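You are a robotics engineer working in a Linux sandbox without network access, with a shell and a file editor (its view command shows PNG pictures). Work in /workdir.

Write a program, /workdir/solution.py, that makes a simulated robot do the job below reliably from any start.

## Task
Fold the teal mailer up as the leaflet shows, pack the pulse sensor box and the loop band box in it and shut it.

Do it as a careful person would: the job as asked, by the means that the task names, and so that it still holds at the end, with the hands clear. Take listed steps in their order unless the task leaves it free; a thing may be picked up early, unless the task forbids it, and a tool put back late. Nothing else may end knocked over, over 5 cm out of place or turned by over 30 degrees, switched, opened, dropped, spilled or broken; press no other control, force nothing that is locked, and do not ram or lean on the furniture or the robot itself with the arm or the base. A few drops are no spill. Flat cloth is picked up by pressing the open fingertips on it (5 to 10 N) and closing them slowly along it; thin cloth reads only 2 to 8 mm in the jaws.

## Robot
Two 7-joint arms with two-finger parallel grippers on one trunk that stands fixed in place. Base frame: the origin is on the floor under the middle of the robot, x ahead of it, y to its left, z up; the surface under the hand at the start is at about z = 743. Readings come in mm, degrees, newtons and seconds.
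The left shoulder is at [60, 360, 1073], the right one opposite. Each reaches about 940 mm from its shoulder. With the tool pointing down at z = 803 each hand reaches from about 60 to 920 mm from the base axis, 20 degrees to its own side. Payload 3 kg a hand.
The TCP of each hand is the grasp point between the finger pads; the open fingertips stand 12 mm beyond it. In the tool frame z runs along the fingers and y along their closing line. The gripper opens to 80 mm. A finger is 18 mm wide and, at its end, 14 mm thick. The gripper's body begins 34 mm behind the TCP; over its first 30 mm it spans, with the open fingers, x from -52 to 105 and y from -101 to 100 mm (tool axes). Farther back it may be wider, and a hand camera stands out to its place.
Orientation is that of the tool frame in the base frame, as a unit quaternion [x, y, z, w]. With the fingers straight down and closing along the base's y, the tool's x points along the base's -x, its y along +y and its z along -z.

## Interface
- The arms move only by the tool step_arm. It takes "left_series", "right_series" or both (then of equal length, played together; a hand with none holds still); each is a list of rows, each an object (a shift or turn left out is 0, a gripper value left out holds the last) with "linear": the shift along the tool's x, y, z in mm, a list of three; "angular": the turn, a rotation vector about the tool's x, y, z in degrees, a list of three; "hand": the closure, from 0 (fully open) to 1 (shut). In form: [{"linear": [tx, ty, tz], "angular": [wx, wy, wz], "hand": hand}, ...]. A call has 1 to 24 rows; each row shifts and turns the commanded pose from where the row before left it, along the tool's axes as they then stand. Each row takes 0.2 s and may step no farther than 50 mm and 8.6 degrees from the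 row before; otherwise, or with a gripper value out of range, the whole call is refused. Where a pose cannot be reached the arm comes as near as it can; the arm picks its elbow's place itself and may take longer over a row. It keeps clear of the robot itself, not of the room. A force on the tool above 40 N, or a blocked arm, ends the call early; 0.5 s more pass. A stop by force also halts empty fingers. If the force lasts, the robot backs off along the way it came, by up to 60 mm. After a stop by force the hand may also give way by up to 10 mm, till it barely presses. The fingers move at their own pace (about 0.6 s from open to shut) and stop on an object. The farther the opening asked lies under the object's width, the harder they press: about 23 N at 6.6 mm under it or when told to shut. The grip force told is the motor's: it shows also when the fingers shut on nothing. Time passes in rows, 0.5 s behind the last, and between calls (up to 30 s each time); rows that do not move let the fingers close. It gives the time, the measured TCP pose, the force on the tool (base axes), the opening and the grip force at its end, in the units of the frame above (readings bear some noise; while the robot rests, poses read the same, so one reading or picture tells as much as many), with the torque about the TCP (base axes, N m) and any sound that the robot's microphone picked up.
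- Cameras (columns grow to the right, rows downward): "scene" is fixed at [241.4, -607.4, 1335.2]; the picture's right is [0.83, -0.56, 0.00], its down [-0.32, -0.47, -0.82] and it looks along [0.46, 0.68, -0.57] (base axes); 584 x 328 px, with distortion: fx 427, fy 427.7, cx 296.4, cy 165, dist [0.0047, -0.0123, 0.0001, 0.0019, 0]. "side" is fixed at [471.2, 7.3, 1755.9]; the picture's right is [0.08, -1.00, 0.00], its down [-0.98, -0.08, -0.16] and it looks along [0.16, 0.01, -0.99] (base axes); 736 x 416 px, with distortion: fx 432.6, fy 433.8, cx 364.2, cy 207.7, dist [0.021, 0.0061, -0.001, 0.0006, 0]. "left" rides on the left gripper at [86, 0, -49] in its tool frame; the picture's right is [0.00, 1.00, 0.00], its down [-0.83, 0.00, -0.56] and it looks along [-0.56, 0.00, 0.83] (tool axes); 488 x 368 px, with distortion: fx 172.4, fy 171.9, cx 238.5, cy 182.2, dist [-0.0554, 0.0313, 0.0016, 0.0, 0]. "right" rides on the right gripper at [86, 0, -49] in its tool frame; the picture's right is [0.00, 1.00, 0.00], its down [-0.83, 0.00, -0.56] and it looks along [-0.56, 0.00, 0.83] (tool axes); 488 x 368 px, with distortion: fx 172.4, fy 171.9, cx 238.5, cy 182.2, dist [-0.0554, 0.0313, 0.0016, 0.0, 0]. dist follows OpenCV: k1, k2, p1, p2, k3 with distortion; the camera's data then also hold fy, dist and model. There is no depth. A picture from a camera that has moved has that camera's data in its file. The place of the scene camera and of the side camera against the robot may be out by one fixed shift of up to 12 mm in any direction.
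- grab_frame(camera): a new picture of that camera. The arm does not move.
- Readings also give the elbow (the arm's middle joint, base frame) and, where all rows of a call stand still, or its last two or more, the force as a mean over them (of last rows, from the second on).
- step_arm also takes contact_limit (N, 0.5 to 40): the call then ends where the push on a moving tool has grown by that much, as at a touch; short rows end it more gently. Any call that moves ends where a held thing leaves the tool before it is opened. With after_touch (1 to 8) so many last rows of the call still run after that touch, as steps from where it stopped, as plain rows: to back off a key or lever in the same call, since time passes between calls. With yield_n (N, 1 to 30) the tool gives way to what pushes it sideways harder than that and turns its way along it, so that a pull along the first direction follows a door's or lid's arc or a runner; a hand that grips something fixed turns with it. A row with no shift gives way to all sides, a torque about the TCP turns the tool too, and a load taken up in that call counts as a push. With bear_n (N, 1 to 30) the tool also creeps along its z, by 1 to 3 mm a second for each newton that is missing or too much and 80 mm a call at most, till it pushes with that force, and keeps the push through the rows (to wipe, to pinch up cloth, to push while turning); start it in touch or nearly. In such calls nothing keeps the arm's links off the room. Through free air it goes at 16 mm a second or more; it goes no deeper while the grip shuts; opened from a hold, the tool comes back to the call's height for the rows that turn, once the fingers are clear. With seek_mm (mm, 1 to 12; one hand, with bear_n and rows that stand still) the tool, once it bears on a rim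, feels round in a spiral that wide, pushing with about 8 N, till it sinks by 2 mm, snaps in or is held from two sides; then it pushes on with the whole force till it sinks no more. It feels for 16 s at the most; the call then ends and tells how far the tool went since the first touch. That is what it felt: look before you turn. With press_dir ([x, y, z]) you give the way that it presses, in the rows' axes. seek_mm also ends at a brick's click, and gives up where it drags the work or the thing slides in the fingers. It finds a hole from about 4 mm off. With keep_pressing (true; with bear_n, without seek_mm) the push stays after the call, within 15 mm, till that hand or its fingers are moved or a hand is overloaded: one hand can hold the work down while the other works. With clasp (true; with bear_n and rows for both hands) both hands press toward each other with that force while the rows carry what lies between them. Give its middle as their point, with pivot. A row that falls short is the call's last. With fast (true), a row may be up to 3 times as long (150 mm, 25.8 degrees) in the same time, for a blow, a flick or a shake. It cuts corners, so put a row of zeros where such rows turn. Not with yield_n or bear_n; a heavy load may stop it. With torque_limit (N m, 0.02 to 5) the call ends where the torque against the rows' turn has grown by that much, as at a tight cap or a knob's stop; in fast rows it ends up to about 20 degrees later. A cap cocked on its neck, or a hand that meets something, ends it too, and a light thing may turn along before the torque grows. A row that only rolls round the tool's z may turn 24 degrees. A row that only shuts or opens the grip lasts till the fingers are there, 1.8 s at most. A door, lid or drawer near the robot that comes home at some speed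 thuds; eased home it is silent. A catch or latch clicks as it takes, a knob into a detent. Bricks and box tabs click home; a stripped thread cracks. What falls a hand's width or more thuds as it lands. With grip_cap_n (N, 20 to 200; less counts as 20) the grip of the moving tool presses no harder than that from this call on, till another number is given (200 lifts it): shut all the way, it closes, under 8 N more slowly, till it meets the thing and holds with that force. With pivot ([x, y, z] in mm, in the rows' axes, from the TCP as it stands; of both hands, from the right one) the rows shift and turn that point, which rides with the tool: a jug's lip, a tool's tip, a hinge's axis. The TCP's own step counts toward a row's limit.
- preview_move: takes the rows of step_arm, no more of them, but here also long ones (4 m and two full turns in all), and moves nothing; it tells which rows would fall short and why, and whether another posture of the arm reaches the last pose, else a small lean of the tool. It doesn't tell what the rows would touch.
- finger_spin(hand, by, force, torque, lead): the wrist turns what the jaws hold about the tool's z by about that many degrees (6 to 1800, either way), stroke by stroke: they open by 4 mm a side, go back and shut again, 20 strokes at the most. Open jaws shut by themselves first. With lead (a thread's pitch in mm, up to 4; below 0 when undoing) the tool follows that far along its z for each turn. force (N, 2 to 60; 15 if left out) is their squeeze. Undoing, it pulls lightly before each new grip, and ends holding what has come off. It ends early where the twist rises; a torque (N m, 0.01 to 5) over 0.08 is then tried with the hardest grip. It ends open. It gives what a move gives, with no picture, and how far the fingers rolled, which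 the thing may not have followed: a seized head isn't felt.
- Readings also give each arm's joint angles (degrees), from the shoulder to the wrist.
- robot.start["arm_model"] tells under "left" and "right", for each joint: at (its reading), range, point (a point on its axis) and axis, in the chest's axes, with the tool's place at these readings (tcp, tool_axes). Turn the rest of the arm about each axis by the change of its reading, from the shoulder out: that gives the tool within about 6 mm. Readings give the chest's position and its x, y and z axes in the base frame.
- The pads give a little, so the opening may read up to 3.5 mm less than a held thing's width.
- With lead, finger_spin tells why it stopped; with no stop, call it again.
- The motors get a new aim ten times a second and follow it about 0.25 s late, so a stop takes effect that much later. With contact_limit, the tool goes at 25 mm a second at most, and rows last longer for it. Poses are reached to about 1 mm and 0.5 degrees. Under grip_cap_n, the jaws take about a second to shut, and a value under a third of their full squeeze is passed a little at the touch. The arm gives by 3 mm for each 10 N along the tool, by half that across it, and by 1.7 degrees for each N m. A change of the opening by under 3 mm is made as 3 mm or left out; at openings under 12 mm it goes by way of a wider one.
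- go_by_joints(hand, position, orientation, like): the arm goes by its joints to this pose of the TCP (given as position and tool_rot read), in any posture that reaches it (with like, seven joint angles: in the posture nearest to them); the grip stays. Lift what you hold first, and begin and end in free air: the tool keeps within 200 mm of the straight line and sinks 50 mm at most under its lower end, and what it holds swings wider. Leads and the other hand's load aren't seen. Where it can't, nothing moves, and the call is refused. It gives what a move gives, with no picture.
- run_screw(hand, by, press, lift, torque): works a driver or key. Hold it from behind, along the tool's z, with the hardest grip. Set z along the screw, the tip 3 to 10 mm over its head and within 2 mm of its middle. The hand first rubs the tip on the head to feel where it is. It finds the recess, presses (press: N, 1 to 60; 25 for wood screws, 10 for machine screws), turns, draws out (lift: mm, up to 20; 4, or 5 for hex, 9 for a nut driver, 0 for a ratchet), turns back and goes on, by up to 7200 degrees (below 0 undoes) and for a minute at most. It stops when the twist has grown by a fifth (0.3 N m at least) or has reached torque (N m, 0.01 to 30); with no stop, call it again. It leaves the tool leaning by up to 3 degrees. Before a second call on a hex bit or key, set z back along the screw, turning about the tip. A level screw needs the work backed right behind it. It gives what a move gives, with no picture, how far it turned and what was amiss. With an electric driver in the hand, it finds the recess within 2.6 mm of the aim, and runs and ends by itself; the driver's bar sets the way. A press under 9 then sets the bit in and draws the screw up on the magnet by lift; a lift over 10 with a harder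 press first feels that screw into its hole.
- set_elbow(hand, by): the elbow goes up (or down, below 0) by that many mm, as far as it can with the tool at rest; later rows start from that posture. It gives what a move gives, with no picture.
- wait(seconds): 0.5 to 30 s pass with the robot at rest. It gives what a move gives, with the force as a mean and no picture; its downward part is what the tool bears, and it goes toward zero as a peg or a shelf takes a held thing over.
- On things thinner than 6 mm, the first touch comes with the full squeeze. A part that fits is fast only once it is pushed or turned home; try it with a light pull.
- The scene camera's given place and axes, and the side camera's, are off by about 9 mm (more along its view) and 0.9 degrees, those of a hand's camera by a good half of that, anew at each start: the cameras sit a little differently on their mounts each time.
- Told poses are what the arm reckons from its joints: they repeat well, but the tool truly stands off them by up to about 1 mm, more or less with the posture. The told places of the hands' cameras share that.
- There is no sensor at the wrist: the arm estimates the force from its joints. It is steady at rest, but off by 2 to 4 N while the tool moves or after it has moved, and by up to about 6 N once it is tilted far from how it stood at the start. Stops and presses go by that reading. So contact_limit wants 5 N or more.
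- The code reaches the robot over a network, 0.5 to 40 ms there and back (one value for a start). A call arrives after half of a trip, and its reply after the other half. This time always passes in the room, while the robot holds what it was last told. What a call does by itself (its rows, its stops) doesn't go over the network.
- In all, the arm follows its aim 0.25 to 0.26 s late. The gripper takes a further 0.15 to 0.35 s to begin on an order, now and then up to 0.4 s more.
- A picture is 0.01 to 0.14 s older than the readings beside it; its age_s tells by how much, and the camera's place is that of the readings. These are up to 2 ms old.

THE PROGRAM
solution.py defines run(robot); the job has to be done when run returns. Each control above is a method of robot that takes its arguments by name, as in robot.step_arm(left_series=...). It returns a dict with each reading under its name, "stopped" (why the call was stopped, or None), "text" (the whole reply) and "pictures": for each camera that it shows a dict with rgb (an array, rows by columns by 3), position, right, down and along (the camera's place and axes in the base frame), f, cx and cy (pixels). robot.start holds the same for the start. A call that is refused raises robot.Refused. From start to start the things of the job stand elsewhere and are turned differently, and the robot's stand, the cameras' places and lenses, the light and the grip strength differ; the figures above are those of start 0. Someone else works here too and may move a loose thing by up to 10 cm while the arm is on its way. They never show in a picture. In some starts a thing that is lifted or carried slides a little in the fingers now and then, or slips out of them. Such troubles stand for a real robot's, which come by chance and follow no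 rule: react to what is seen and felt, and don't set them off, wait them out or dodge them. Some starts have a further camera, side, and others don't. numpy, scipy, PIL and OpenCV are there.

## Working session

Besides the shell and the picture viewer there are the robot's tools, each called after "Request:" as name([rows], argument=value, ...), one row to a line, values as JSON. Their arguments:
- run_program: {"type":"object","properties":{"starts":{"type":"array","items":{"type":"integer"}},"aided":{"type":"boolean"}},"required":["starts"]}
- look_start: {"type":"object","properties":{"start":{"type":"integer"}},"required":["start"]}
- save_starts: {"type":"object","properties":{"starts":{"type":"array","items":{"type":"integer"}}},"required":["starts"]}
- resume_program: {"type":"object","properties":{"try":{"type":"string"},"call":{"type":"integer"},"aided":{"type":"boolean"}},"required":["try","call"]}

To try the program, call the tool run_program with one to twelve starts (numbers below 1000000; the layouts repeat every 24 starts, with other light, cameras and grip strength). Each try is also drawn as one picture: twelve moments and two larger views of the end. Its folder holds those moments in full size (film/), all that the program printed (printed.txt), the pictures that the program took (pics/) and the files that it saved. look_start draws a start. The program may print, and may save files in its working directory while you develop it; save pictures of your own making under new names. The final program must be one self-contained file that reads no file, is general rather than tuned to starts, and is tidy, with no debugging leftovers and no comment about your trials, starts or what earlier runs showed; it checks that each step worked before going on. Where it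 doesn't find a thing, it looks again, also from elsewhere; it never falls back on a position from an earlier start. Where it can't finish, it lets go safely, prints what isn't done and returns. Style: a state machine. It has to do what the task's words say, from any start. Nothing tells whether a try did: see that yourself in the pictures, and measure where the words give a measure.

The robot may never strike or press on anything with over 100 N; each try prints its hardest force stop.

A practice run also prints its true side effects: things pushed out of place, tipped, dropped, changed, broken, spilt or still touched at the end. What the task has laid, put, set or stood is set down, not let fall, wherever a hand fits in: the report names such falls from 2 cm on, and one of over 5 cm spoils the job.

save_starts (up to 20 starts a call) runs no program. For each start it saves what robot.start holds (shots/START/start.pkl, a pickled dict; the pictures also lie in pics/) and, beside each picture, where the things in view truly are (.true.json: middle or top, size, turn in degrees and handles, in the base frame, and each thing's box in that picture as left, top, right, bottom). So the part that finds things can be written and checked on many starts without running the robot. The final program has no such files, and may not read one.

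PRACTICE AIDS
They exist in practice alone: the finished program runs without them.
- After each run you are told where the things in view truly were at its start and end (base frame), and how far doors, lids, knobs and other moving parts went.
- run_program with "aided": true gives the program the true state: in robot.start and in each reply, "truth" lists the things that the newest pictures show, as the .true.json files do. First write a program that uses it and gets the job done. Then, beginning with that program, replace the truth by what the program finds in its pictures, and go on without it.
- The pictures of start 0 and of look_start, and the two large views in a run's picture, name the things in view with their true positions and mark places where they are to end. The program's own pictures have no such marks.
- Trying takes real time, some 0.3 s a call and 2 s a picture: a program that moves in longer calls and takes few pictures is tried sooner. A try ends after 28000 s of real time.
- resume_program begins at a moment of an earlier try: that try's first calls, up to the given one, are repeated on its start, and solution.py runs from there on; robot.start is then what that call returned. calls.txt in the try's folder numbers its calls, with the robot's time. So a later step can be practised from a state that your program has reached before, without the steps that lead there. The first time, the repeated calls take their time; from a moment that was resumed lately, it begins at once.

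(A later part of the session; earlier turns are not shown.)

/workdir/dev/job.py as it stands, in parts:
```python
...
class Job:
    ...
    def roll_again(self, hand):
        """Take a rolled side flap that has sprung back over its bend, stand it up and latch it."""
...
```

```bash
cd /workdir && dev/rep job.py <<'E'
            if hand not in self.latched and self.angles[hand + ' wall top'] + self.angles[hand + ' inner wall'] > 65:
                self.roll_again(hand)
=====
            rolled = self.latched or self.angles[hand + ' wall top'] + self.angles[hand + ' inner wall'] > 45
            if rolled and hand not in self.latched:
                self.roll_again(hand)
E
grep -h -A1 "== roll_sides" runs/07[67]*/log.txt | grep -c . ; grep -h -B1 "== roll_sides" runs/07[67]*/log.txt runs/069*/log.txt | grep " see " | sed 's/.*: //' | grep -v "lo9\|lo8" | head -40
dev/mk 077_start165 roll_sides stop=pack
```

```text
113
F89 lo18 lt18 li5 ro20 rt16 ri5
F88 lo19 lt19 li4 ro19 rt18 ri5
F89 lo18 lt19 li5 ro18 rt18 ri6
lo19 lt19 li4 ro18 rt18 ri4
F88 lo19 lt18 li5 ro18 rt20 ri4
F89 lo19 lt18 li6 ro18 rt18 ri4
F88 lo18 lt19 li4 ro18 rt20 ri5
lo18 lt19 li4 ro18 rt19 ri6
F89 lo18 lt21 li5 ro19 rt18 ri5
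F88 lo18 lt17 li7 ro18 rt18 ri5
F88 lo18 lt18 li4 ro17 rt18 ri8
F87 lo18 lt18 li5 ro18 rt18 ri4
F86 lo18 lt18 li4 ro20 rt18 ri4
lo20 lt18 li5 ro18 rt18 ri6
lo18 lt18 li5 ro18 rt22 ri5
F88 lo17 lt19 li5 ro18 rt18 ri5
lo18 lt19 li5 ro19 rt17 ri4
lo17 lt19 li8 ro18 rt20 ri4
lo18 lt18 li7 ro18 rt19 ri4
lo19 lt20 li4 ro18 rt21 ri5
lo19 lt19 li5 ro18 rt19 ri5
F88 lo18 lt18 li4 ro18 rt19 ri8
lo18 lt19 li7 ro19 rt18 ri4
lo18 lt18 li5 ro18 rt19 ri7
lo19 lt18 li5 ro19 rt19 ri5
lo18 lt18 li5 ro18 rt21 ri3
F90 lo18 lt18 li4 ro20 rt18 ri4
F89 lo18 lt18 li4 ro18 rt18 ri4
lo18 lt19 li4 ro18 rt18 ri4
resume 077_start165 call 227
```

Request:
resume_program(try="077_start165", call=227, aided=true)

```text
start 165: the program ran to its end; ended at 622 s after 38 calls; force stops 0; side effects: none; picture: runs/078_start165/film.png
truly, at the start (base frame, mm): teal mailer middle [649.0, 62.0, 736.0], turned -28.0 degrees; pulse sensor box middle [794.0, 453.0, 743.0], turned 66.0 degrees; teal mailer inside top [651.0, 65.0, 737.0], turned -28.0 degrees; loop band box middle [638.0, -260.0, 743.0], turned -108.0 degrees; teal mailer right front ear middle [714.0, -70.0, 736.0], turned to -0.0 degrees (shut 90.0, open 0.0); teal mailer left lid wing middle [634.0, 266.0, 736.0], turned to 0.0 degrees (shut 90.0, open 0.0); teal mailer left back ear middle [583.0, 194.0, 736.0], turned to 0.0 degrees (shut 90.0, open 0.0); teal mailer front wall middle [608.0, -15.0, 736.0], turned to 0.0 degrees (shut 90.0, open 0.0); teal mailer right outer wall middle [763.0, 1.0, 736.0], turned to -0.0 degrees (shut 90.0, open 0.0); teal mailer left wall top middle [505.0, 138.0, 736.0], turned to -0.0 degrees (shut 90.0, open 0.0); teal mailer left inner wall middle [476.0, 154.0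, 736.0], turned to -0.0 degrees (shut 90.0, open 0.0); teal mailer right wall top middle [793.0, -15.0, 736.0], turned to 0.0 degrees (shut 90.0, open 0.0); teal mailer left outer wall middle [535.0, 123.0, 736.0], turned to -0.0 degrees (shut 90.0, open 0.0); teal mailer right inner wall middle [822.0, -30.0, 736.0], turned to 0.0 degrees (shut 90.0, open 0.0); teal mailer lid middle [730.0, 214.0, 736.0], turned to -0.0 degrees (shut 90.0, open 0.0); teal mailer back wall middle [690.0, 139.0, 736.0], turned to -0.0 degrees (shut 90.0, open 0.0)
truly, at the end (base frame, mm): teal mailer middle [595.0, -13.0, 736.0], turned -87.0 degrees; pulse sensor box middle [794.0, 453.0, 743.0], turned 66.0 degrees; teal mailer inside top [599.0, -13.0, 737.0], turned -87.0 degrees; loop band box middle [629.0, -394.0, 743.0], turned -109.0 degrees; teal mailer left wall top middle [589.0, 82.0, 797.0], turned to 88.5 degrees (shut 90.0, open 0.0); teal mailer left front ear middle [558.0, 80.0, 765.0], turned to 89.5 degrees (shut 90.0, open 0.0); teal mailer right wall top middle [601.0, -108.0, 797.0], turned to 88.1 degrees (shut 90.0, open 0.0); teal mailer right front ear middle [569.0, -110.0, 765.0], turned to 89.5 degrees (shut 90.0, open 0.0); teal mailer left lid wing middle [646.0, 100.0, 852.0], turned to 0.0 degrees (shut 90.0, open 0.0); teal mailer left outer wall middle [589.0, 86.0, 767.0], turned to 89.5 degrees (shut 90.0, open 0.0); teal mailer left inner wall middle [590.0, 78.0, 767.0], turned to 90.8 degrees (shut 90.0, open 0.0); teal mailer right outer wall middle [601.0, -111.0, 767.0], turned to 89.5 degrees (shut 90.0, open 0.0); teal mailer right lid wing middle [659.0, -119.0, 852.0], turned to 0.0 degrees (shut 90.0, open 0.0); teal mailer right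 inner wall middle [600.0, -104.0, 767.0], turned to 91.2 degrees (shut 90.0, open 0.0); teal mailer left back ear middle [621.0, 84.0, 765.0], turned to 89.5 degrees (shut 90.0, open 0.0); teal mailer right back ear middle [632.0, -106.0, 765.0], turned to 89.5 degrees (shut 90.0, open 0.0)
truly, parts that move: teal mailer right front ear turns from 90 (shut) to 0 (open) degrees: -0 at the start, -42.8 to 144.3 on the way, 89.5 at the end; teal mailer left lid wing turns from 90 (shut) to 0 (open) degrees: 0 at the start, 0 to 0 on the way, 0 at the end; teal mailer left back ear turns from 90 (shut) to 0 (open) degrees: 0 at the start, -42.2 to 141.6 on the way, 89.5 at the end; teal mailer front wall turns from 90 (shut) to 0 (open) degrees: 0 at the start, -3.2 to 151.9 on the way, 89.2 at the end; teal mailer right outer wall turns from 90 (shut) to 0 (open) degrees: -0 at the start, -2.1 to 90.3 on the way, 89.5 at the end; teal mailer left wall top turns from 90 (shut) to 0 (open) degrees: -0 at the start, -0.2 to 92.8 on the way, 88.5 at the end; teal mailer left inner wall turns from 90 (shut) to 0 (open) degrees: -0 at the start, -0 to 106.9 on the way, 90.8 at the end; teal mailer right wall top turns from 90 (shut) to 0 (open) degrees: 0 at the start, -0.2 to 89.2 on the way, 88.1 at the end
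```

```bash
cd /workdir && cut -c1-200 runs/078_start165/log.txt; dev/mk 077_start165 roll_sides2 stop=pack
```

```text
227 == roll_sides t=555 | moved 1,2,0 y-0 t0 | F89 B86 lf86 lb84 lo18 lt19 li4 rf85 rb83 ro18 rt19 ri4
232 see 0.74 at [592.5 -13.4 734. ] -86.9 err -0.7 -1.5 y0.1 rf80/85 :
235 =upright | moved 4,1,0 y-0 t0 | F88 B85 lf87 lb86 lo68 lt32 li9 rf88 rb87 ro73 rt30 ri9
236 level rlag -0.3,0.1,1.8 | moved 1,2,0 y-1 t0 | B84 lf90 lb90 lo90 lt79 li13 rf90 rb90 ro90 rt77 ri12
241 pinch rgrip 9.2/44N | moved -0,2,0 y-0 t0 | F88 B86 lo83 lt87 li10 rt72 ri108
  ! 243 heard: click, click
243 pressed 21.5 [np.False_] rlag -0.8,1.1,11.4 rgrip 9.4/19N | moved -0,2,0 y-0 t0 | B88 rt81 ri99
246 seated rlag -1.8,0.7,10.7 | moved -0,2,0 y-0 t0 | rt89 ri91
253 pinch lgrip 9.2/44N | moved 1,3,0 y-0 t0 | lo90 lt73 li107
  ! 255 heard: click, click
255 pressed 22.1 [np.True_] llag 1.8,1.4,10.1 lgrip 9.4/19N | moved 2,3,0 y-0 t0 | lt81 li99
258 seated llag 1.8,0.4,10.4 | moved -0,3,0 y-0 t0 | lt89 li91
260 == roll_sides t=618 | moved -0,3,0 y-0 t0 | F89 B89 lf90 lb90 lo90 lt88 li91 rf90 rb90 ro90 rt88 ri91
265 see 0.64 at [593.8 -12.4 734. ] -86.6 err -0.7 -1.1 y0.4  :
265 == pack t=622 | F89 B89 lf90 lb90 lo90 lt88 li91 rf90 rb90 ro90 rt88 ri91
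resume 077_start165 call 241
```

Request:
resume_program(try="077_start165", call=241, aided=true)

```text
start 165: the program ran to its end; ended at 689 s after 59 calls; force stops 1, the hardest at 40 N; side effects: none; picture: runs/079_start165/film.png
truly, at the start (base frame, mm): teal mailer middle [649.0, 62.0, 736.0], turned -28.0 degrees; pulse sensor box middle [794.0, 453.0, 743.0], turned 66.0 degrees; teal mailer inside top [651.0, 65.0, 737.0], turned -28.0 degrees; loop band box middle [638.0, -260.0, 743.0], turned -108.0 degrees; teal mailer right front ear middle [714.0, -70.0, 736.0], turned to -0.0 degrees (shut 90.0, open 0.0); teal mailer left lid wing middle [634.0, 266.0, 736.0], turned to 0.0 degrees (shut 90.0, open 0.0); teal mailer left back ear middle [583.0, 194.0, 736.0], turned to 0.0 degrees (shut 90.0, open 0.0); teal mailer front wall middle [608.0, -15.0, 736.0], turned to 0.0 degrees (shut 90.0, open 0.0); teal mailer right outer wall middle [763.0, 1.0, 736.0], turned to -0.0 degrees (shut 90.0, open 0.0); teal mailer left wall top middle [505.0, 138.0, 736.0], turned to -0.0 degrees (shut 90.0, open 0.0); teal mailer left inner wall middle [476.0, 154.0, 736.0], turned to -0.0 degrees (shut 90.0, open 0.0); teal mailer right wall top middle [793.0, -15.0, 736.0], turned to 0.0 degrees (shut 90.0, open 0.0); teal mailer left outer wall middle [535.0, 123.0, 736.0], turned to -0.0 degrees (shut 90.0, open 0.0); teal mailer right inner wall middle [822.0, -30.0, 736.0], turned to 0.0 degrees (shut 90.0, open 0.0); teal mailer lid middle [730.0, 214.0, 736.0], turned to -0.0 degrees (shut 90.0, open 0.0); teal mailer back wall middle [690.0, 139.0, 736.0], turned to -0.0 degrees (shut 90.0, open 0.0)
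truly, at the end (base frame, mm): teal mailer middle [596.0, -15.0, 736.0], turned -87.0 degrees; pulse sensor box middle [794.0, 453.0, 743.0], turned 66.0 degrees; teal mailer inside top [600.0, -15.0, 737.0], turned -87.0 degrees; loop band box middle [629.0, -394.0, 743.0], turned -109.0 degrees; teal mailer left wall top middle [591.0, 80.0, 797.0], turned to 88.4 degrees (shut 90.0, open 0.0); teal mailer left front ear middle [559.0, 78.0, 765.0], turned to 89.5 degrees (shut 90.0, open 0.0); teal mailer right wall top middle [602.0, -110.0, 797.0], turned to 88.0 degrees (shut 90.0, open 0.0); teal mailer right front ear middle [570.0, -112.0, 765.0], turned to 89.5 degrees (shut 90.0, open 0.0); teal mailer left lid wing middle [647.0, 97.0, 852.0], turned to 0.0 degrees (shut 90.0, open 0.0); teal mailer left outer wall middle [590.0, 83.0, 767.0], turned to 89.5 degrees (shut 90.0, open 0.0); teal mailer left inner wall middle [591.0, 76.0, 767.0], turned to 90.9 degrees (shut 90.0, open 0.0); teal mailer right outer wall middle [602.0, -114.0, 767.0], turned to 89.5 degrees (shut 90.0, open 0.0); teal mailer right lid wing middle [660.0, -121.0, 852.0], turned to 0.0 degrees (shut 90.0, open 0.0); teal mailer right inner wall middle [602.0, -107.0, 767.0], turned to 91.3 degrees (shut 90.0, open 0.0); teal mailer left back ear middle [622.0, 82.0, 765.0], turned to 89.5 degrees (shut 90.0, open 0.0); teal mailer right back ear middle [634.0, -108.0, 765.0], turned to 89.5 degrees (shut 90.0, open 0.0)
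truly, parts that move: teal mailer right front ear turns from 90 (shut) to 0 (open) degrees: -0 at the start, -0 to 90 on the way, 89.5 at the end; teal mailer left lid wing turns from 90 (shut) to 0 (open) degrees: 0 at the start, 0 to 0 on the way, 0 at the end; teal mailer left back ear turns from 90 (shut) to 0 (open) degrees: 0 at the start, 0 to 90 on the way, 89.5 at the end; teal mailer front wall turns from 90 (shut) to 0 (open) degrees: 0 at the start, 0 to 89.5 on the way, 89.5 at the end; teal mailer right outer wall turns from 90 (shut) to 0 (open) degrees: -0 at the start, -0 to 90.4 on the way, 89.5 at the end; teal mailer left wall top turns from 90 (shut) to 0 (open) degrees: -0 at the start, -0 to 91.2 on the way, 88.4 at the end; teal mailer left inner wall turns from 90 (shut) to 0 (open) degrees: -0 at the start, -0 to 105.8 on the way, 90.9 at the end; teal mailer right wall top turns from 90 (shut) to 0 (open) degrees: 0 at the start, 0 to 89.2 on the way, 88 at the end
```

```bash
cd /workdir && cut -c1-200 runs/079_start165/log.txt
```

```text
241 == roll_sides t=586 | moved 3,3,0 y-0 t0 | F88 B88 lf86? lb84? lo49 lt53 li4 rf90 rb90 ro90 rt82 ri98
247 see 0.71 at [594.6 -15.  734. ] -86.8 err -1.0 -1.3 y0.2 lt9/53 li51/4 rf81/90 rb82/90 rt68/82 ri87/98 : lo51 lt9 li51 ro89 rt68 ri87
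250 stood | moved 10,1,0 y-0 t0 | lf89 lb89 lo82 lt89 li9
253 pinch lgrip 9.2/44N | moved 1,1,0 y-0 t0 | lo90 lt74 li106
  ! 255 heard: click, click
255 pressed 21.5 [np.True_] llag 1.6,1.5,9.5 lgrip 9.4/19N rlag -0.1,-0.9,0.6 | moved 1,2,0 y-0 t0 | lt82 li99
258 seated llag 1.8,0.7,10.7 | moved 0,1,0 y-0 t0 | lt90 li91
262 == roll_sides t=627 | moved 0,1,0 y-0 t0 | F89 B89 lf90 lb90 lo90 lt89 li91 rf90 rb90 ro90 rt82 ri98
267 see 0.62 at [594.4 -14.5 734. ] -86.6 err -0.5 -1.6 y0.4 rf81/90 rb83/90 rt90/82 ri90/98 : ro89 rt90 ri90
273 stood llag 0.5,1.3,6.1 lgrip 9.4/44N | moved 1,2,0 y-0 t0 | 
276 pinch lgrip 9.4/44N rgrip 9.2/44N | moved 1,3,0 y-0 t0 | 
278 pressed 22.4 [np.True_] lgrip 9.4/44N rlag 0.2,0.5,10.0 rgrip 9.4/18N | moved 1,2,0 y-0 t0 | 
281 pinch lgrip 9.4/44N rlag 0.3,0.5,-0.9 rgrip 9.2/44N | moved 1,2,0 y-0 t0 | 
283 pressed 25.6 [np.True_, np.True_] lgrip 9.4/44N rlag 0.2,0.7,11.8 rgrip 9.4/18N | moved 1,2,0 y-0 t0 | rt83
286 pinch lgrip 9.4/44N rgrip 9.2/44N | moved 1,2,0 y-0 t0 | 
288 pressed 29.9 [np.True_, np.True_, np.True_] lgrip 9.4/44N rlag -0.2,0.8,12.5 rgrip 9.4/19N | moved 1,2,0 y-0 t0 | ri96
291 seated lgrip 9.4/44N rlag -0.8,0.8,10.9 | moved 1,3,0 y-0 t0 | rt89 ri91
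295 == roll_sides t=683 llag -0.4,0.8,0.2 | moved 1,2,0 y-0 t0 | F90 B90 lf90 lb90 lo90 lt88 li91 rf90? rb90? ro89 rt88 ri91?
300 see 0.69 at [595.3 -14.7 734. ] -86.5 err -0.3 -0.7 y0.5  :
300 == pack t=689 llag -1.1,-0.1,-0.3 | F89 B89 lf90 lb90 lo90 lt88 li91 rf90 rb90 ro90 rt88 ri91
```

```bash
cd /workdir
dev/mk
```

```text
(no output)
```

Request:
run_program(starts=[200,201,202,203,204,205,206,207,208,209,210,211], aided=true)

```text
start 200: the program ran to its end; ended at 859 s after 363 calls; force stops 0; side effects: none; picture: runs/080_start200/film.png
truly, at the start (base frame, mm): teal mailer middle [593.0, 76.0, 744.0], turned -63.0 degrees; pulse sensor box middle [659.0, 379.0, 752.0], turned -84.0 degrees; teal mailer inside top [596.0, 77.0, 746.0], turned -63.0 degrees; loop band box middle [650.0, -317.0, 751.0], turned -118.0 degrees; teal mailer left inner wall middle [504.0, 250.0, 744.0], turned to 0.0 degrees (shut 90.0, open 0.0); teal mailer left back ear middle [615.0, 221.0, 744.0], turned to 0.0 degrees (shut 90.0, open 0.0); teal mailer left wall top middle [519.0, 221.0, 744.0], turned to 0.0 degrees (shut 90.0, open 0.0); teal mailer left lid wing middle [698.0, 251.0, 744.0], turned to 0.0 degrees (shut 90.0, open 0.0); teal mailer left outer wall middle [534.0, 191.0, 744.0], turned to -0.0 degrees (shut 90.0, open 0.0); teal mailer right front ear middle [571.0, -70.0, 744.0], turned to -0.0 degrees (shut 90.0, open 0.0); teal mailer right wall top middle [667.0, -70.0, 744.0], turned to 0.0 degrees (shut 90.0, open 0.0); teal mailer right inner wall middle [682.0, -99.0, 744.0], turned to 0.0 degrees (shut 90.0, open 0.0); teal mailer right outer wall middle [651.0, -39.0, 744.0], turned to -0.0 degrees (shut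 90.0, open 0.0); teal mailer left front ear middle [462.0, 144.0, 744.0], turned to -0.0 degrees (shut 90.0, open 0.0); teal mailer front wall middle [516.0, 36.0, 744.0], turned to 0.0 degrees (shut 90.0, open 0.0); teal mailer back wall middle [671.0, 115.0, 744.0], turned to -0.0 degrees (shut 90.0, open 0.0)
truly, at the end (base frame, mm): teal mailer middle [539.0, -73.0, 744.0], turned -92.0 degrees; pulse sensor box middle [544.0, -40.0, 755.0], turned -1.0 degrees; teal mailer right wall top middle [535.0, -168.0, 805.0], turned to 88.7 degrees (shut 90.0, open 0.0); teal mailer left wall top middle [542.0, 22.0, 805.0], turned to 89.8 degrees (shut 90.0, open 0.0); teal mailer left front ear middle [510.0, 23.0, 774.0], turned to 89.5 degrees (shut 90.0, open 0.0); teal mailer right outer wall middle [535.0, -172.0, 775.0], turned to 89.5 degrees (shut 90.0, open 0.0); teal mailer right inner wall middle [536.0, -164.0, 775.0], turned to 90.6 degrees (shut 90.0, open 0.0); teal mailer left outer wall middle [542.0, 25.0, 775.0], turned to 89.5 degrees (shut 90.0, open 0.0); teal mailer right lid wing middle [537.0, -155.0, 781.0], turned to 102.1 degrees (shut 90.0, open 0.0); teal mailer left inner wall middle [542.0, 18.0, 775.0], turned to 89.6 degrees (shut 90.0, open 0.0); teal mailer left lid wing middle [542.0, 9.0, 781.0], turned to 102.6 degrees (shut 90.0, open 0.0); teal mailer right back ear middle [566.0, -169.0, 773.0], turned to 89.5 degrees (shut 90.0, open 0.0); teal mailer left back ear middle [573.0, 21.0, 773.0], turned to 89.5 degrees (shut 90.0, open 0.0); teal mailer front wall middle [482.0, -71.0, 775.0], turned to 89.4 degrees (shut 90.0, open 0.0); teal mailer tuck flap middle [485.0, -71.0, 774.0], turned to 88.1 degrees (shut 90.0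, open 0.0); teal mailer lid middle [539.0, -73.0, 803.0], turned to 91.5 degrees (shut 90.0, open 0.0)
truly, parts that move: teal mailer left inner wall turns from 90 (shut) to 0 (open) degrees: 0 at the start, 0 to 101.5 on the way, 89.6 at the end; teal mailer left back ear turns from 90 (shut) to 0 (open) degrees: 0 at the start, -50.1 to 144.8 on the way, 89.5 at the end; teal mailer left wall top turns from 90 (shut) to 0 (open) degrees: 0 at the start, -0.2 to 90.8 on the way, 89.8 at the end; teal mailer left lid wing turns from 90 (shut) to 0 (open) degrees: 0 at the start, 0 to 171.3 on the way, 102.6 at the end; teal mailer left outer wall turns from 90 (shut) to 0 (open) degrees: -0 at the start, -2.1 to 90.4 on the way, 89.5 at the end; teal mailer right front ear turns from 90 (shut) to 0 (open) degrees: -0 at the start, -50.4 to 146.6 on the way, 89.5 at the end; teal mailer right wall top turns from 90 (shut) to 0 (open) degrees: 0 at the start, -0.2 to 90 on the way, 88.7 at the end; teal mailer right inner wall turns from 90 (shut) to 0 (open) degrees: 0 at the start, 0 to 108.4 on the way, 90.6 at the end

start 201: the program ran to its end; ended at 846 s after 360 calls; force stops 0; side effects: none; picture: runs/080_start201/film.png
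truly, at the start (base frame, mm): teal mailer middle [577.0, 28.0, 735.0], turned -53.0 degrees; pulse sensor box middle [680.0, 380.0, 742.0], turned 101.0 degrees; teal mailer inside top [580.0, 31.0, 736.0], turned -53.0 degrees; loop band box middle [616.0, -253.0, 742.0], turned 117.0 degrees; teal mailer right front ear middle [580.0, -119.0, 735.0], turned to -0.0 degrees (shut 90.0, open 0.0); teal mailer left inner wall middle [459.0, 185.0, 735.0], turned to 0.0 degrees (shut 90.0, open 0.0); teal mailer right outer wall middle [654.0, -75.0, 735.0], turned to -0.0 degrees (shut 90.0, open 0.0); teal mailer right wall top middle [675.0, -102.0, 735.0], turned to 0.0 degrees (shut 90.0, open 0.0); teal mailer left wall top middle [479.0, 159.0, 735.0], turned to 0.0 degrees (shut 90.0, open 0.0); teal mailer front wall middle [508.0, -24.0, 735.0], turned to 0.0 degrees (shut 90.0, open 0.0); teal mailer left back ear middle [573.0, 176.0, 735.0], turned to 0.0 degrees (shut 90.0, open 0.0); teal mailer right inner wall middle [695.0, -128.0, 735.0], turned to 0.0 degrees (shut 90.0, open 0.0); teal mailer left outer wall middle [499.0, 132.0, 735.0], turned to -0.0 degrees (shut 90.0, open 0.0); teal mailer left lid wing middle [650.0, 220.0, 735.0], turned to 0.0 degrees (shut 90.0, open 0.0); teal mailer left front ear middle [436.0, 73.0, 735.0], turned to -0.0 degrees (shut 90.0, open 0.0); teal mailer right back ear middle [717.0, -16.0, 735.0], turned to 0.0 degrees (shut 90.0, open 0.0)
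truly, at the end (base frame, mm): teal mailer middle [536.0, -66.0, 735.0], turned -86.0 degrees; pulse sensor box middle [539.0, -30.0, 745.0], turned -176.0 degrees; loop band box middle [541.0, -100.0, 745.0], turned -176.0 degrees; teal mailer left wall top middle [530.0, 29.0, 796.0], turned to 88.1 degrees (shut 90.0, open 0.0); teal mailer right wall top middle [542.0, -161.0, 796.0], turned to 88.5 degrees (shut 90.0, open 0.0); teal mailer left front ear middle [498.0, 27.0, 764.0], turned to 89.5 degrees (shut 90.0, open 0.0); teal mailer left outer wall middle [530.0, 33.0, 766.0], turned to 89.5 degrees (shut 90.0, open 0.0); teal mailer left inner wall middle [530.0, 26.0, 766.0], turned to 91.2 degrees (shut 90.0, open 0.0); teal mailer right outer wall middle [543.0, -164.0, 766.0], turned to 89.5 degrees (shut 90.0, open 0.0); teal mailer left lid wing middle [532.0, 17.0, 771.0], turned to 101.3 degrees (shut 90.0, open 0.0); teal mailer right inner wall middle [542.0, -157.0, 766.0], turned to 90.9 degrees (shut 90.0, open 0.0); teal mailer right lid wing middle [542.0, -148.0, 771.0], turned to 100.8 degrees (shut 90.0, open 0.0); teal mailer left back ear middle [561.0, 31.0, 764.0], turned to 89.5 degrees (shut 90.0, open 0.0); teal mailer right back ear middle [573.0, -158.0, 764.0], turned to 89.5 degrees (shut 90.0, open 0.0); teal mailer front wall middle [479.0, -69.0, 765.0], turned to 89.3 degrees (shut 90.0, open 0.0); teal mailer tuck flap middle [482.0, -69.0, 764.0], turned to 88.1 degrees (shut 90.0, open 0.0)
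truly, parts that move: teal mailer right front ear turns from 90 (shut) to 0 (open) degrees: -0 at the start, -41.8 to 143.8 on the way, 89.5 at the end; teal mailer left inner wall turns from 90 (shut) to 0 (open) degrees: 0 at the start, 0 to 106.5 on the way, 91.2 at the end; teal mailer right outer wall turns from 90 (shut) to 0 (open) degrees: -0 at the start, -2.2 to 90.4 on the way, 89.5 at the end; teal mailer right wall top turns from 90 (shut) to 0 (open) degrees: 0 at the start, -0.1 to 90 on the way, 88.5 at the end; teal mailer left wall top turns from 90 (shut) to 0 (open) degrees: 0 at the start, -0.2 to 93.6 on the way, 88.1 at the end; teal mailer front wall turns from 90 (shut) to 0 (open) degrees: 0 at the start, -4.2 to 151.6 on the way, 89.3 at the end; teal mailer left back ear turns from 90 (shut) to 0 (open) degrees: 0 at the start, -46.8 to 140.7 on the way, 89.5 at the end; teal mailer right inner wall turns from 90 (shut) to 0 (open) degrees: 0 at the start, 0 to 111.6 on the way, 90.9 at the end

start 202: the program ran to its end; ended at 841 s after 361 calls; force stops 0; side effects: none; picture: runs/080_start202/film.png
truly, at the start (base frame, mm): teal mailer middle [575.0, -24.0, 733.0], turned -103.0 degrees; pulse sensor box middle [593.0, 317.0, 741.0], turned -113.0 degrees; teal mailer inside top [579.0, -25.0, 735.0], turned -103.0 degrees; loop band box middle [664.0, -333.0, 740.0], turned 97.0 degrees; teal mailer left inner wall middle [618.0, 167.0, 733.0], turned to 0.0 degrees (shut 90.0, open 0.0); teal mailer right back ear middle [632.0, -160.0, 733.0], turned to 0.0 degrees (shut 90.0, open 0.0); teal mailer right wall top middle [539.0, -183.0, 733.0], turned to 0.0 degrees (shut 90.0, open 0.0); teal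 mailer right inner wall middle [532.0, -215.0, 733.0], turned to 0.0 degrees (shut 90.0, open 0.0); teal mailer left wall top middle [611.0, 135.0, 733.0], turned to 0.0 degrees (shut 90.0, open 0.0); teal mailer right outer wall middle [547.0, -150.0, 733.0], turned to -0.0 degrees (shut 90.0, open 0.0); teal mailer right lid wing middle [720.0, -169.0, 733.0], turned to 0.0 degrees (shut 90.0, open 0.0); teal mailer left outer wall middle [603.0, 102.0, 733.0], turned to -0.0 degrees (shut 90.0, open 0.0); teal mailer left front ear middle [518.0, 112.0, 733.0], turned to -0.0 degrees (shut 90.0, open 0.0); teal mailer right front ear middle [465.0, -122.0, 733.0], turned to -0.0 degrees (shut 90.0, open 0.0); teal mailer back wall middle [660.0, -43.0, 733.0], turned to -0.0 degrees (shut 90.0, open 0.0); teal mailer left back ear middle [685.0, 74.0, 733.0], turned to 0.0 degrees (shut 90.0, open 0.0)
truly, at the end (base frame, mm): teal mailer middle [525.0, -73.0, 733.0], turned -93.0 degrees; pulse sensor box middle [531.0, -39.0, 744.0], turned 176.0 degrees; teal mailer inside top [529.0, -74.0, 735.0], turned -93.0 degrees; loop band box middle [529.0, -108.0, 743.0], turned 177.0 degrees; teal mailer right wall top middle [520.0, -168.0, 794.0], turned to 91.8 degrees (shut 90.0, open 0.0); teal mailer right front ear middle [488.0, -167.0, 763.0], turned to 89.5 degrees (shut 90.0, open 0.0); teal mailer left wall top middle [530.0, 22.0, 794.0], turned to 88.1 degrees (shut 90.0, open 0.0); teal mailer left front ear middle [498.0, 23.0, 763.0], turned to 89.5 degrees (shut 90.0, open 0.0); teal mailer right outer wall middle [520.0, -172.0, 764.0], turned to 89.6 degrees (shut 90.0, open 0.0); teal mailer right inner wall middle [520.0, -165.0, 764.0],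 turned to 87.5 degrees (shut 90.0, open 0.0); teal mailer left outer wall middle [530.0, 25.0, 764.0], turned to 89.5 degrees (shut 90.0, open 0.0); teal mailer right lid wing middle [522.0, -155.0, 770.0], turned to 103.3 degrees (shut 90.0, open 0.0); teal mailer left inner wall middle [530.0, 18.0, 765.0], turned to 91.2 degrees (shut 90.0, open 0.0); teal mailer left lid wing middle [530.0, 9.0, 770.0], turned to 102.3 degrees (shut 90.0, open 0.0); teal mailer right back ear middle [551.0, -170.0, 762.0], turned to 89.5 degrees (shut 90.0, open 0.0); teal mailer left back ear middle [561.0, 20.0, 762.0], turned to 89.5 degrees (shut 90.0, open 0.0)
truly, parts that move: teal mailer left inner wall turns from 90 (shut) to 0 (open) degrees: 0 at the start, 0 to 106.7 on the way, 91.2 at the end; teal mailer right back ear turns from 90 (shut) to 0 (open) degrees: 0 at the start, -44.2 to 141.6 on the way, 89.5 at the end; teal mailer right wall top turns from 90 (shut) to 0 (open) degrees: 0 at the start, -0.1 to 93.1 on the way, 91.8 at the end; teal mailer right inner wall turns from 90 (shut) to 0 (open) degrees: 0 at the start, 0 to 107.5 on the way, 87.5 at the end; teal mailer left wall top turns from 90 (shut) to 0 (open) degrees: 0 at the start, -0.3 to 93.7 on the way, 88.1 at the end; teal mailer right outer wall turns from 90 (shut) to 0 (open) degrees: -0 at the start, -2.7 to 90.4 on the way, 89.6 at the end; teal mailer right lid wing turns from 90 (shut) to 0 (open) degrees: 0 at the start, 0 to 172 on the way, 103.3 at the end; teal mailer left outer wall turns from 90 (shut) to 0 (open) degrees: -0 at the start, -2.3 to 90.4 on the way, 89.5 at the end

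start 203: the program ran to its end; ended at 926 s after 419 calls; force stops 0; side effects: none; picture: runs/080_start203/film.png
truly, at the start (base frame, mm): teal mailer middle [584.0, 38.0, 750.0], turned -91.0 degrees; pulse sensor box middle [730.0, 290.0, 758.0], turned -118.0 degrees; teal mailer inside top [588.0, 38.0, 752.0], turned -91.0 degrees; loop band box middle [602.0, -280.0, 757.0], turned 21.0 degrees; teal mailer right inner wall middle [581.0, -158.0, 750.0], turned to 0.0 degrees (shut 90.0, open 0.0); teal mailer right wall top middle [582.0, -125.0, 750.0], turned to 0.0 degrees (shut 90.0, open 0.0); teal mailer right outer wall middle [582.0, -91.0, 750.0], turned to -0.0 degrees (shut 90.0, open 0.0); teal mailer right front ear middle [497.0, -81.0, 750.0], turned to -0.0 degrees (shut 90.0, open 0.0); teal mailer right back ear middle [668.0, -83.0, 750.0], turned to 0.0 degrees (shut 90.0, open 0.0); teal mailer right lid wing middle [756.0, -73.0, 750.0], turned to 0.0 degrees (shut 90.0, open 0.0); teal mailer front wall middle [497.0, 39.0, 750.0], turned to 0.0 degrees (shut 90.0, open 0.0); teal mailer back wall middle [671.0, 37.0, 750.0], turned to -0.0 degrees (shut 90.0, open 0.0); teal mailer left inner wall middle [586.0, 234.0, 750.0], turned to 0.0 degrees (shut 90.0, open 0.0); teal mailer left front ear middle [500.0, 159.0, 750.0], turned to -0.0 degrees (shut 90.0, open 0.0); teal mailer left wall top middle [586.0, 201.0, 750.0], turned to 0.0 degrees (shut 90.0, open 0.0); teal mailer left outer wall middle [585.0, 167.0, 750.0], turned to -0.0 degrees (shut 90.0, open 0.0)
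truly, at the end (base frame, mm): teal mailer middle [534.0, -71.0, 750.0], turned -87.0 degrees; pulse sensor box middle [538.0, -36.0, 761.0], turned -177.0 degrees; teal mailer inside top [538.0, -70.0, 752.0], turned -87.0 degrees; loop band box middle [541.0, -107.0, 760.0], turned 3.0 degrees; teal mailer left wall top middle [529.0, 24.0, 811.0], turned to 87.8 degrees (shut 90.0, open 0.0); teal mailer left front ear middle [497.0, 23.0, 780.0], turned to 89.5 degrees (shut 90.0, open 0.0); teal mailer right wall top middle [539.0, -166.0, 811.0], turned to 88.5 degrees (shut 90.0, open 0.0); teal mailer right front ear middle [507.0, -167.0, 780.0], turned to 89.5 degrees (shut 90.0, open 0.0); teal mailer left outer wall middle [529.0, 28.0, 781.0], turned to 89.5 degrees (shut 90.0, open 0.0); teal mailer left inner wall middle [529.0, 21.0, 781.0], turned to 91.5 degrees (shut 90.0, open 0.0); teal mailer right outer wall middle [539.0, -169.0, 781.0], turned to 89.5 degrees (shut 90.0, open 0.0); teal mailer left lid wing middle [531.0, 12.0, 787.0], turned to 101.5 degrees (shut 90.0, open 0.0); teal mailer right inner wall middle [539.0, -162.0, 781.0], turned to 90.8 degrees (shut 90.0, open 0.0); teal mailer right lid wing middle [539.0, -152.0, 787.0], turned to 103.3 degrees (shut 90.0, open 0.0); teal mailer left back ear middle [560.0, 26.0, 779.0], turned to 89.5 degrees (shut 90.0, open 0.0); teal mailer right back ear middle [570.0, -164.0, 779.0], turned to 89.5 degrees (shut 90.0, open 0.0)
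truly, parts that move: teal mailer right inner wall turns from 90 (shut) to 0 (open) degrees: 0 at the start, 0 to 111.2 on the way, 90.8 at the end; teal mailer right wall top turns from 90 (shut) to 0 (open) degrees: 0 at the start, -0.1 to 89.8 on the way, 88.5 at the end; teal mailer right outer wall turns from 90 (shut) to 0 (open) degrees: -0 at the start, -2.3 to 90.4 on the way, 89.5 at the end; teal mailer right front ear turns from 90 (shut) to 0 (open) degrees: -0 at the start, -42.9 to 141.4 on the way, 89.5 at the end; teal mailer right back ear turns from 90 (shut) to 0 (open) degrees: 0 at the start, -44.8 to 140.1 on the way, 89.5 at the end; teal mailer right lid wing turns from 90 (shut) to 0 (open) degrees: 0 at the start, 0 to 172 on the way, 103.3 at the end; teal mailer front wall turns from 90 (shut) to 0 (open) degrees: 0 at the start, -3.4 to 151.9 on the way, 89.3 at the end; teal mailer back wall turns from 90 (shut) to 0 (open) degrees: -0 at the start, -0.5 to 152.1 on the way, 90.9 at the end

start 204: the program ran to its end; ended at 858 s after 369 calls; force stops 0; side effects: none; picture: runs/080_start204/film.png
truly, at the start (base frame, mm): teal mailer middle [642.0, -112.0, 734.0], turned -10.0 degrees; pulse sensor box middle [695.0, 257.0, 741.0], turned 115.0 degrees; teal mailer inside top [642.0, -108.0, 735.0], turned -10.0 degrees; loop band box middle [662.0, -365.0, 741.0], turned -122.0 degrees; teal mailer left front ear middle [509.0, -176.0, 734.0], turned to -0.0 degrees (shut 90.0, open 0.0); teal mailer front wall middle [627.0, -197.0, 734.0], turned to 0.0 degrees (shut 90.0, open 0.0); teal mailer left lid wing middle [563.0, 78.0, 734.0], turned to 0.0 degrees (shut 90.0, open 0.0); teal mailer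 tuck flap middle [685.0, 139.0, 734.0], turned to -0.0 degrees (shut 90.0, open 0.0); teal mailer left outer wall middle [515.0, -90.0, 734.0], turned to -0.0 degrees (shut 90.0, open 0.0); teal mailer left wall top middle [481.0, -84.0, 734.0], turned to -0.0 degrees (shut 90.0, open 0.0); teal mailer left inner wall middle [448.0, -78.0, 734.0], turned to -0.0 degrees (shut 90.0, open 0.0); teal mailer lid middle [671.0, 58.0, 734.0], turned to -0.0 degrees (shut 90.0, open 0.0); teal mailer right front ear middle [745.0, -216.0, 734.0], turned to -0.0 degrees (shut 90.0, open 0.0); teal mailer left back ear middle [538.0, -7.0, 734.0], turned to 0.0 degrees (shut 90.0, open 0.0); teal mailer back wall middle [656.0, -26.0, 734.0], turned to -0.0 degrees (shut 90.0, open 0.0); teal mailer right outer wall middle [769.0, -134.0, 734.0], turned to -0.0 degrees (shut 90.0, open 0.0)
truly, at the end (base frame, mm): teal mailer middle [557.0, -72.0, 734.0], turned -91.0 degrees; pulse sensor box middle [562.0, -38.0, 744.0], turned 178.0 degrees; teal mailer inside top [561.0, -72.0, 735.0], turned -91.0 degrees; loop band box middle [562.0, -108.0, 744.0], turned 178.0 degrees; teal mailer right wall top middle [555.0, -167.0, 795.0], turned to 88.6 degrees (shut 90.0, open 0.0); teal mailer right front ear middle [523.0, -167.0, 763.0], turned to 89.5 degrees (shut 90.0, open 0.0); teal mailer left wall top middle [560.0, 23.0, 795.0], turned to 88.1 degrees (shut 90.0, open 0.0); teal mailer left front ear middle [528.0, 24.0, 763.0], turned to 89.5 degrees (shut 90.0, open 0.0); teal mailer right outer wall middle [555.0, -171.0, 765.0], turned to 89.5 degrees (shut 90.0, open 0.0); teal mailer right inner wall middle [555.0, -164.0, 765.0], turned to 90.8 degrees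 (shut 90.0, open 0.0); teal mailer left outer wall middle [560.0, 26.0, 765.0], turned to 89.5 degrees (shut 90.0, open 0.0); teal mailer right lid wing middle [556.0, -154.0, 771.0], turned to 103.3 degrees (shut 90.0, open 0.0); teal mailer left inner wall middle [560.0, 19.0, 765.0], turned to 91.2 degrees (shut 90.0, open 0.0); teal mailer left lid wing middle [560.0, 10.0, 771.0], turned to 101.9 degrees (shut 90.0, open 0.0); teal mailer right back ear middle [586.0, -168.0, 763.0], turned to 89.5 degrees (shut 90.0, open 0.0); teal mailer left back ear middle [591.0, 22.0, 763.0], turned to 89.5 degrees (shut 90.0, open 0.0)
truly, parts that move: teal mailer left front ear turns from 90 (shut) to 0 (open) degrees: -0 at the start, -44.2 to 145.9 on the way, 89.5 at the end; teal mailer front wall turns from 90 (shut) to 0 (open) degrees: 0 at the start, -3.4 to 152.2 on the way, 89.3 at the end; teal mailer left lid wing turns from 90 (shut) to 0 (open) degrees: 0 at the start, 0 to 170.6 on the way, 101.9 at the end; teal mailer tuck flap turns from 90 (shut) to 0 (open) degrees: -0 at the start, -0 to 109 on the way, 88.2 at the end; teal mailer left outer wall turns from 90 (shut) to 0 (open) degrees: -0 at the start, -2.1 to 90.4 on the way, 89.5 at the end; teal mailer left wall top turns from 90 (shut) to 0 (open) degrees: -0 at the start, -0.2 to 97.8 on the way, 88.1 at the end; teal mailer left inner wall turns from 90 (shut) to 0 (open) degrees: -0 at the start, -0 to 106 on the way, 91.2 at the end; teal mailer lid turns from 90 (shut) to 0 (open) degrees: -0 at the start, -1.7 to 91.4 on the way, 91.4 at the end

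start 205: the program ran to its end; ended at 916 s after 418 calls; force stops 1, the hardest at 40 N; side effects: none; picture: runs/080_start205/film.png
truly, at the start (base frame, mm): teal mailer middle [559.0, -62.0, 739.0], turned -101.0 degrees; pulse sensor box middle [538.0, 252.0, 747.0], turned 110.0 degrees; teal mailer inside top [563.0, -63.0, 741.0], turned -101.0 degrees; loop band box middle [609.0, -478.0, 746.0], turned -20.0 degrees; teal mailer left inner wall middle [597.0, 130.0, 739.0], turned to 0.0 degrees (shut 90.0, open 0.0); teal mailer left wall top middle [590.0, 97.0, 739.0], turned to 0.0 degrees (shut 90.0, open 0.0); teal mailer right inner wall middle [521.0, -255.0, 739.0], turned to 0.0 degrees (shut 90.0, open 0.0); teal mailer right wall top middle [527.0, -222.0, 739.0], turned to 0.0 degrees (shut 90.0, open 0.0); teal mailer left outer wall middle [584.0, 64.0, 739.0], turned to -0.0 degrees (shut 90.0, open 0.0); teal mailer right outer wall middle [534.0, -189.0, 739.0], turned to -0.0 degrees (shut 90.0, open 0.0); teal mailer left front ear middle [498.0, 72.0, 739.0], turned to -0.0 degrees (shut 90.0, open 0.0); teal mailer right front ear middle [451.0, -163.0, 739.0], turned to -0.0 degrees (shut 90.0, open 0.0); teal mailer left back ear middle [666.0, 39.0, 739.0], turned to 0.0 degrees (shut 90.0, open 0.0); teal mailer right back ear middle [619.0, -197.0, 739.0], turned to 0.0 degrees (shut 90.0, open 0.0); teal mailer left lid wing middle [750.0, 11.0, 739.0], turned to 0.0 degrees (shut 90.0, open 0.0); teal mailer right lid wing middle [707.0, -203.0, 739.0], turned to 0.0 degrees (shut 90.0, open 0.0)
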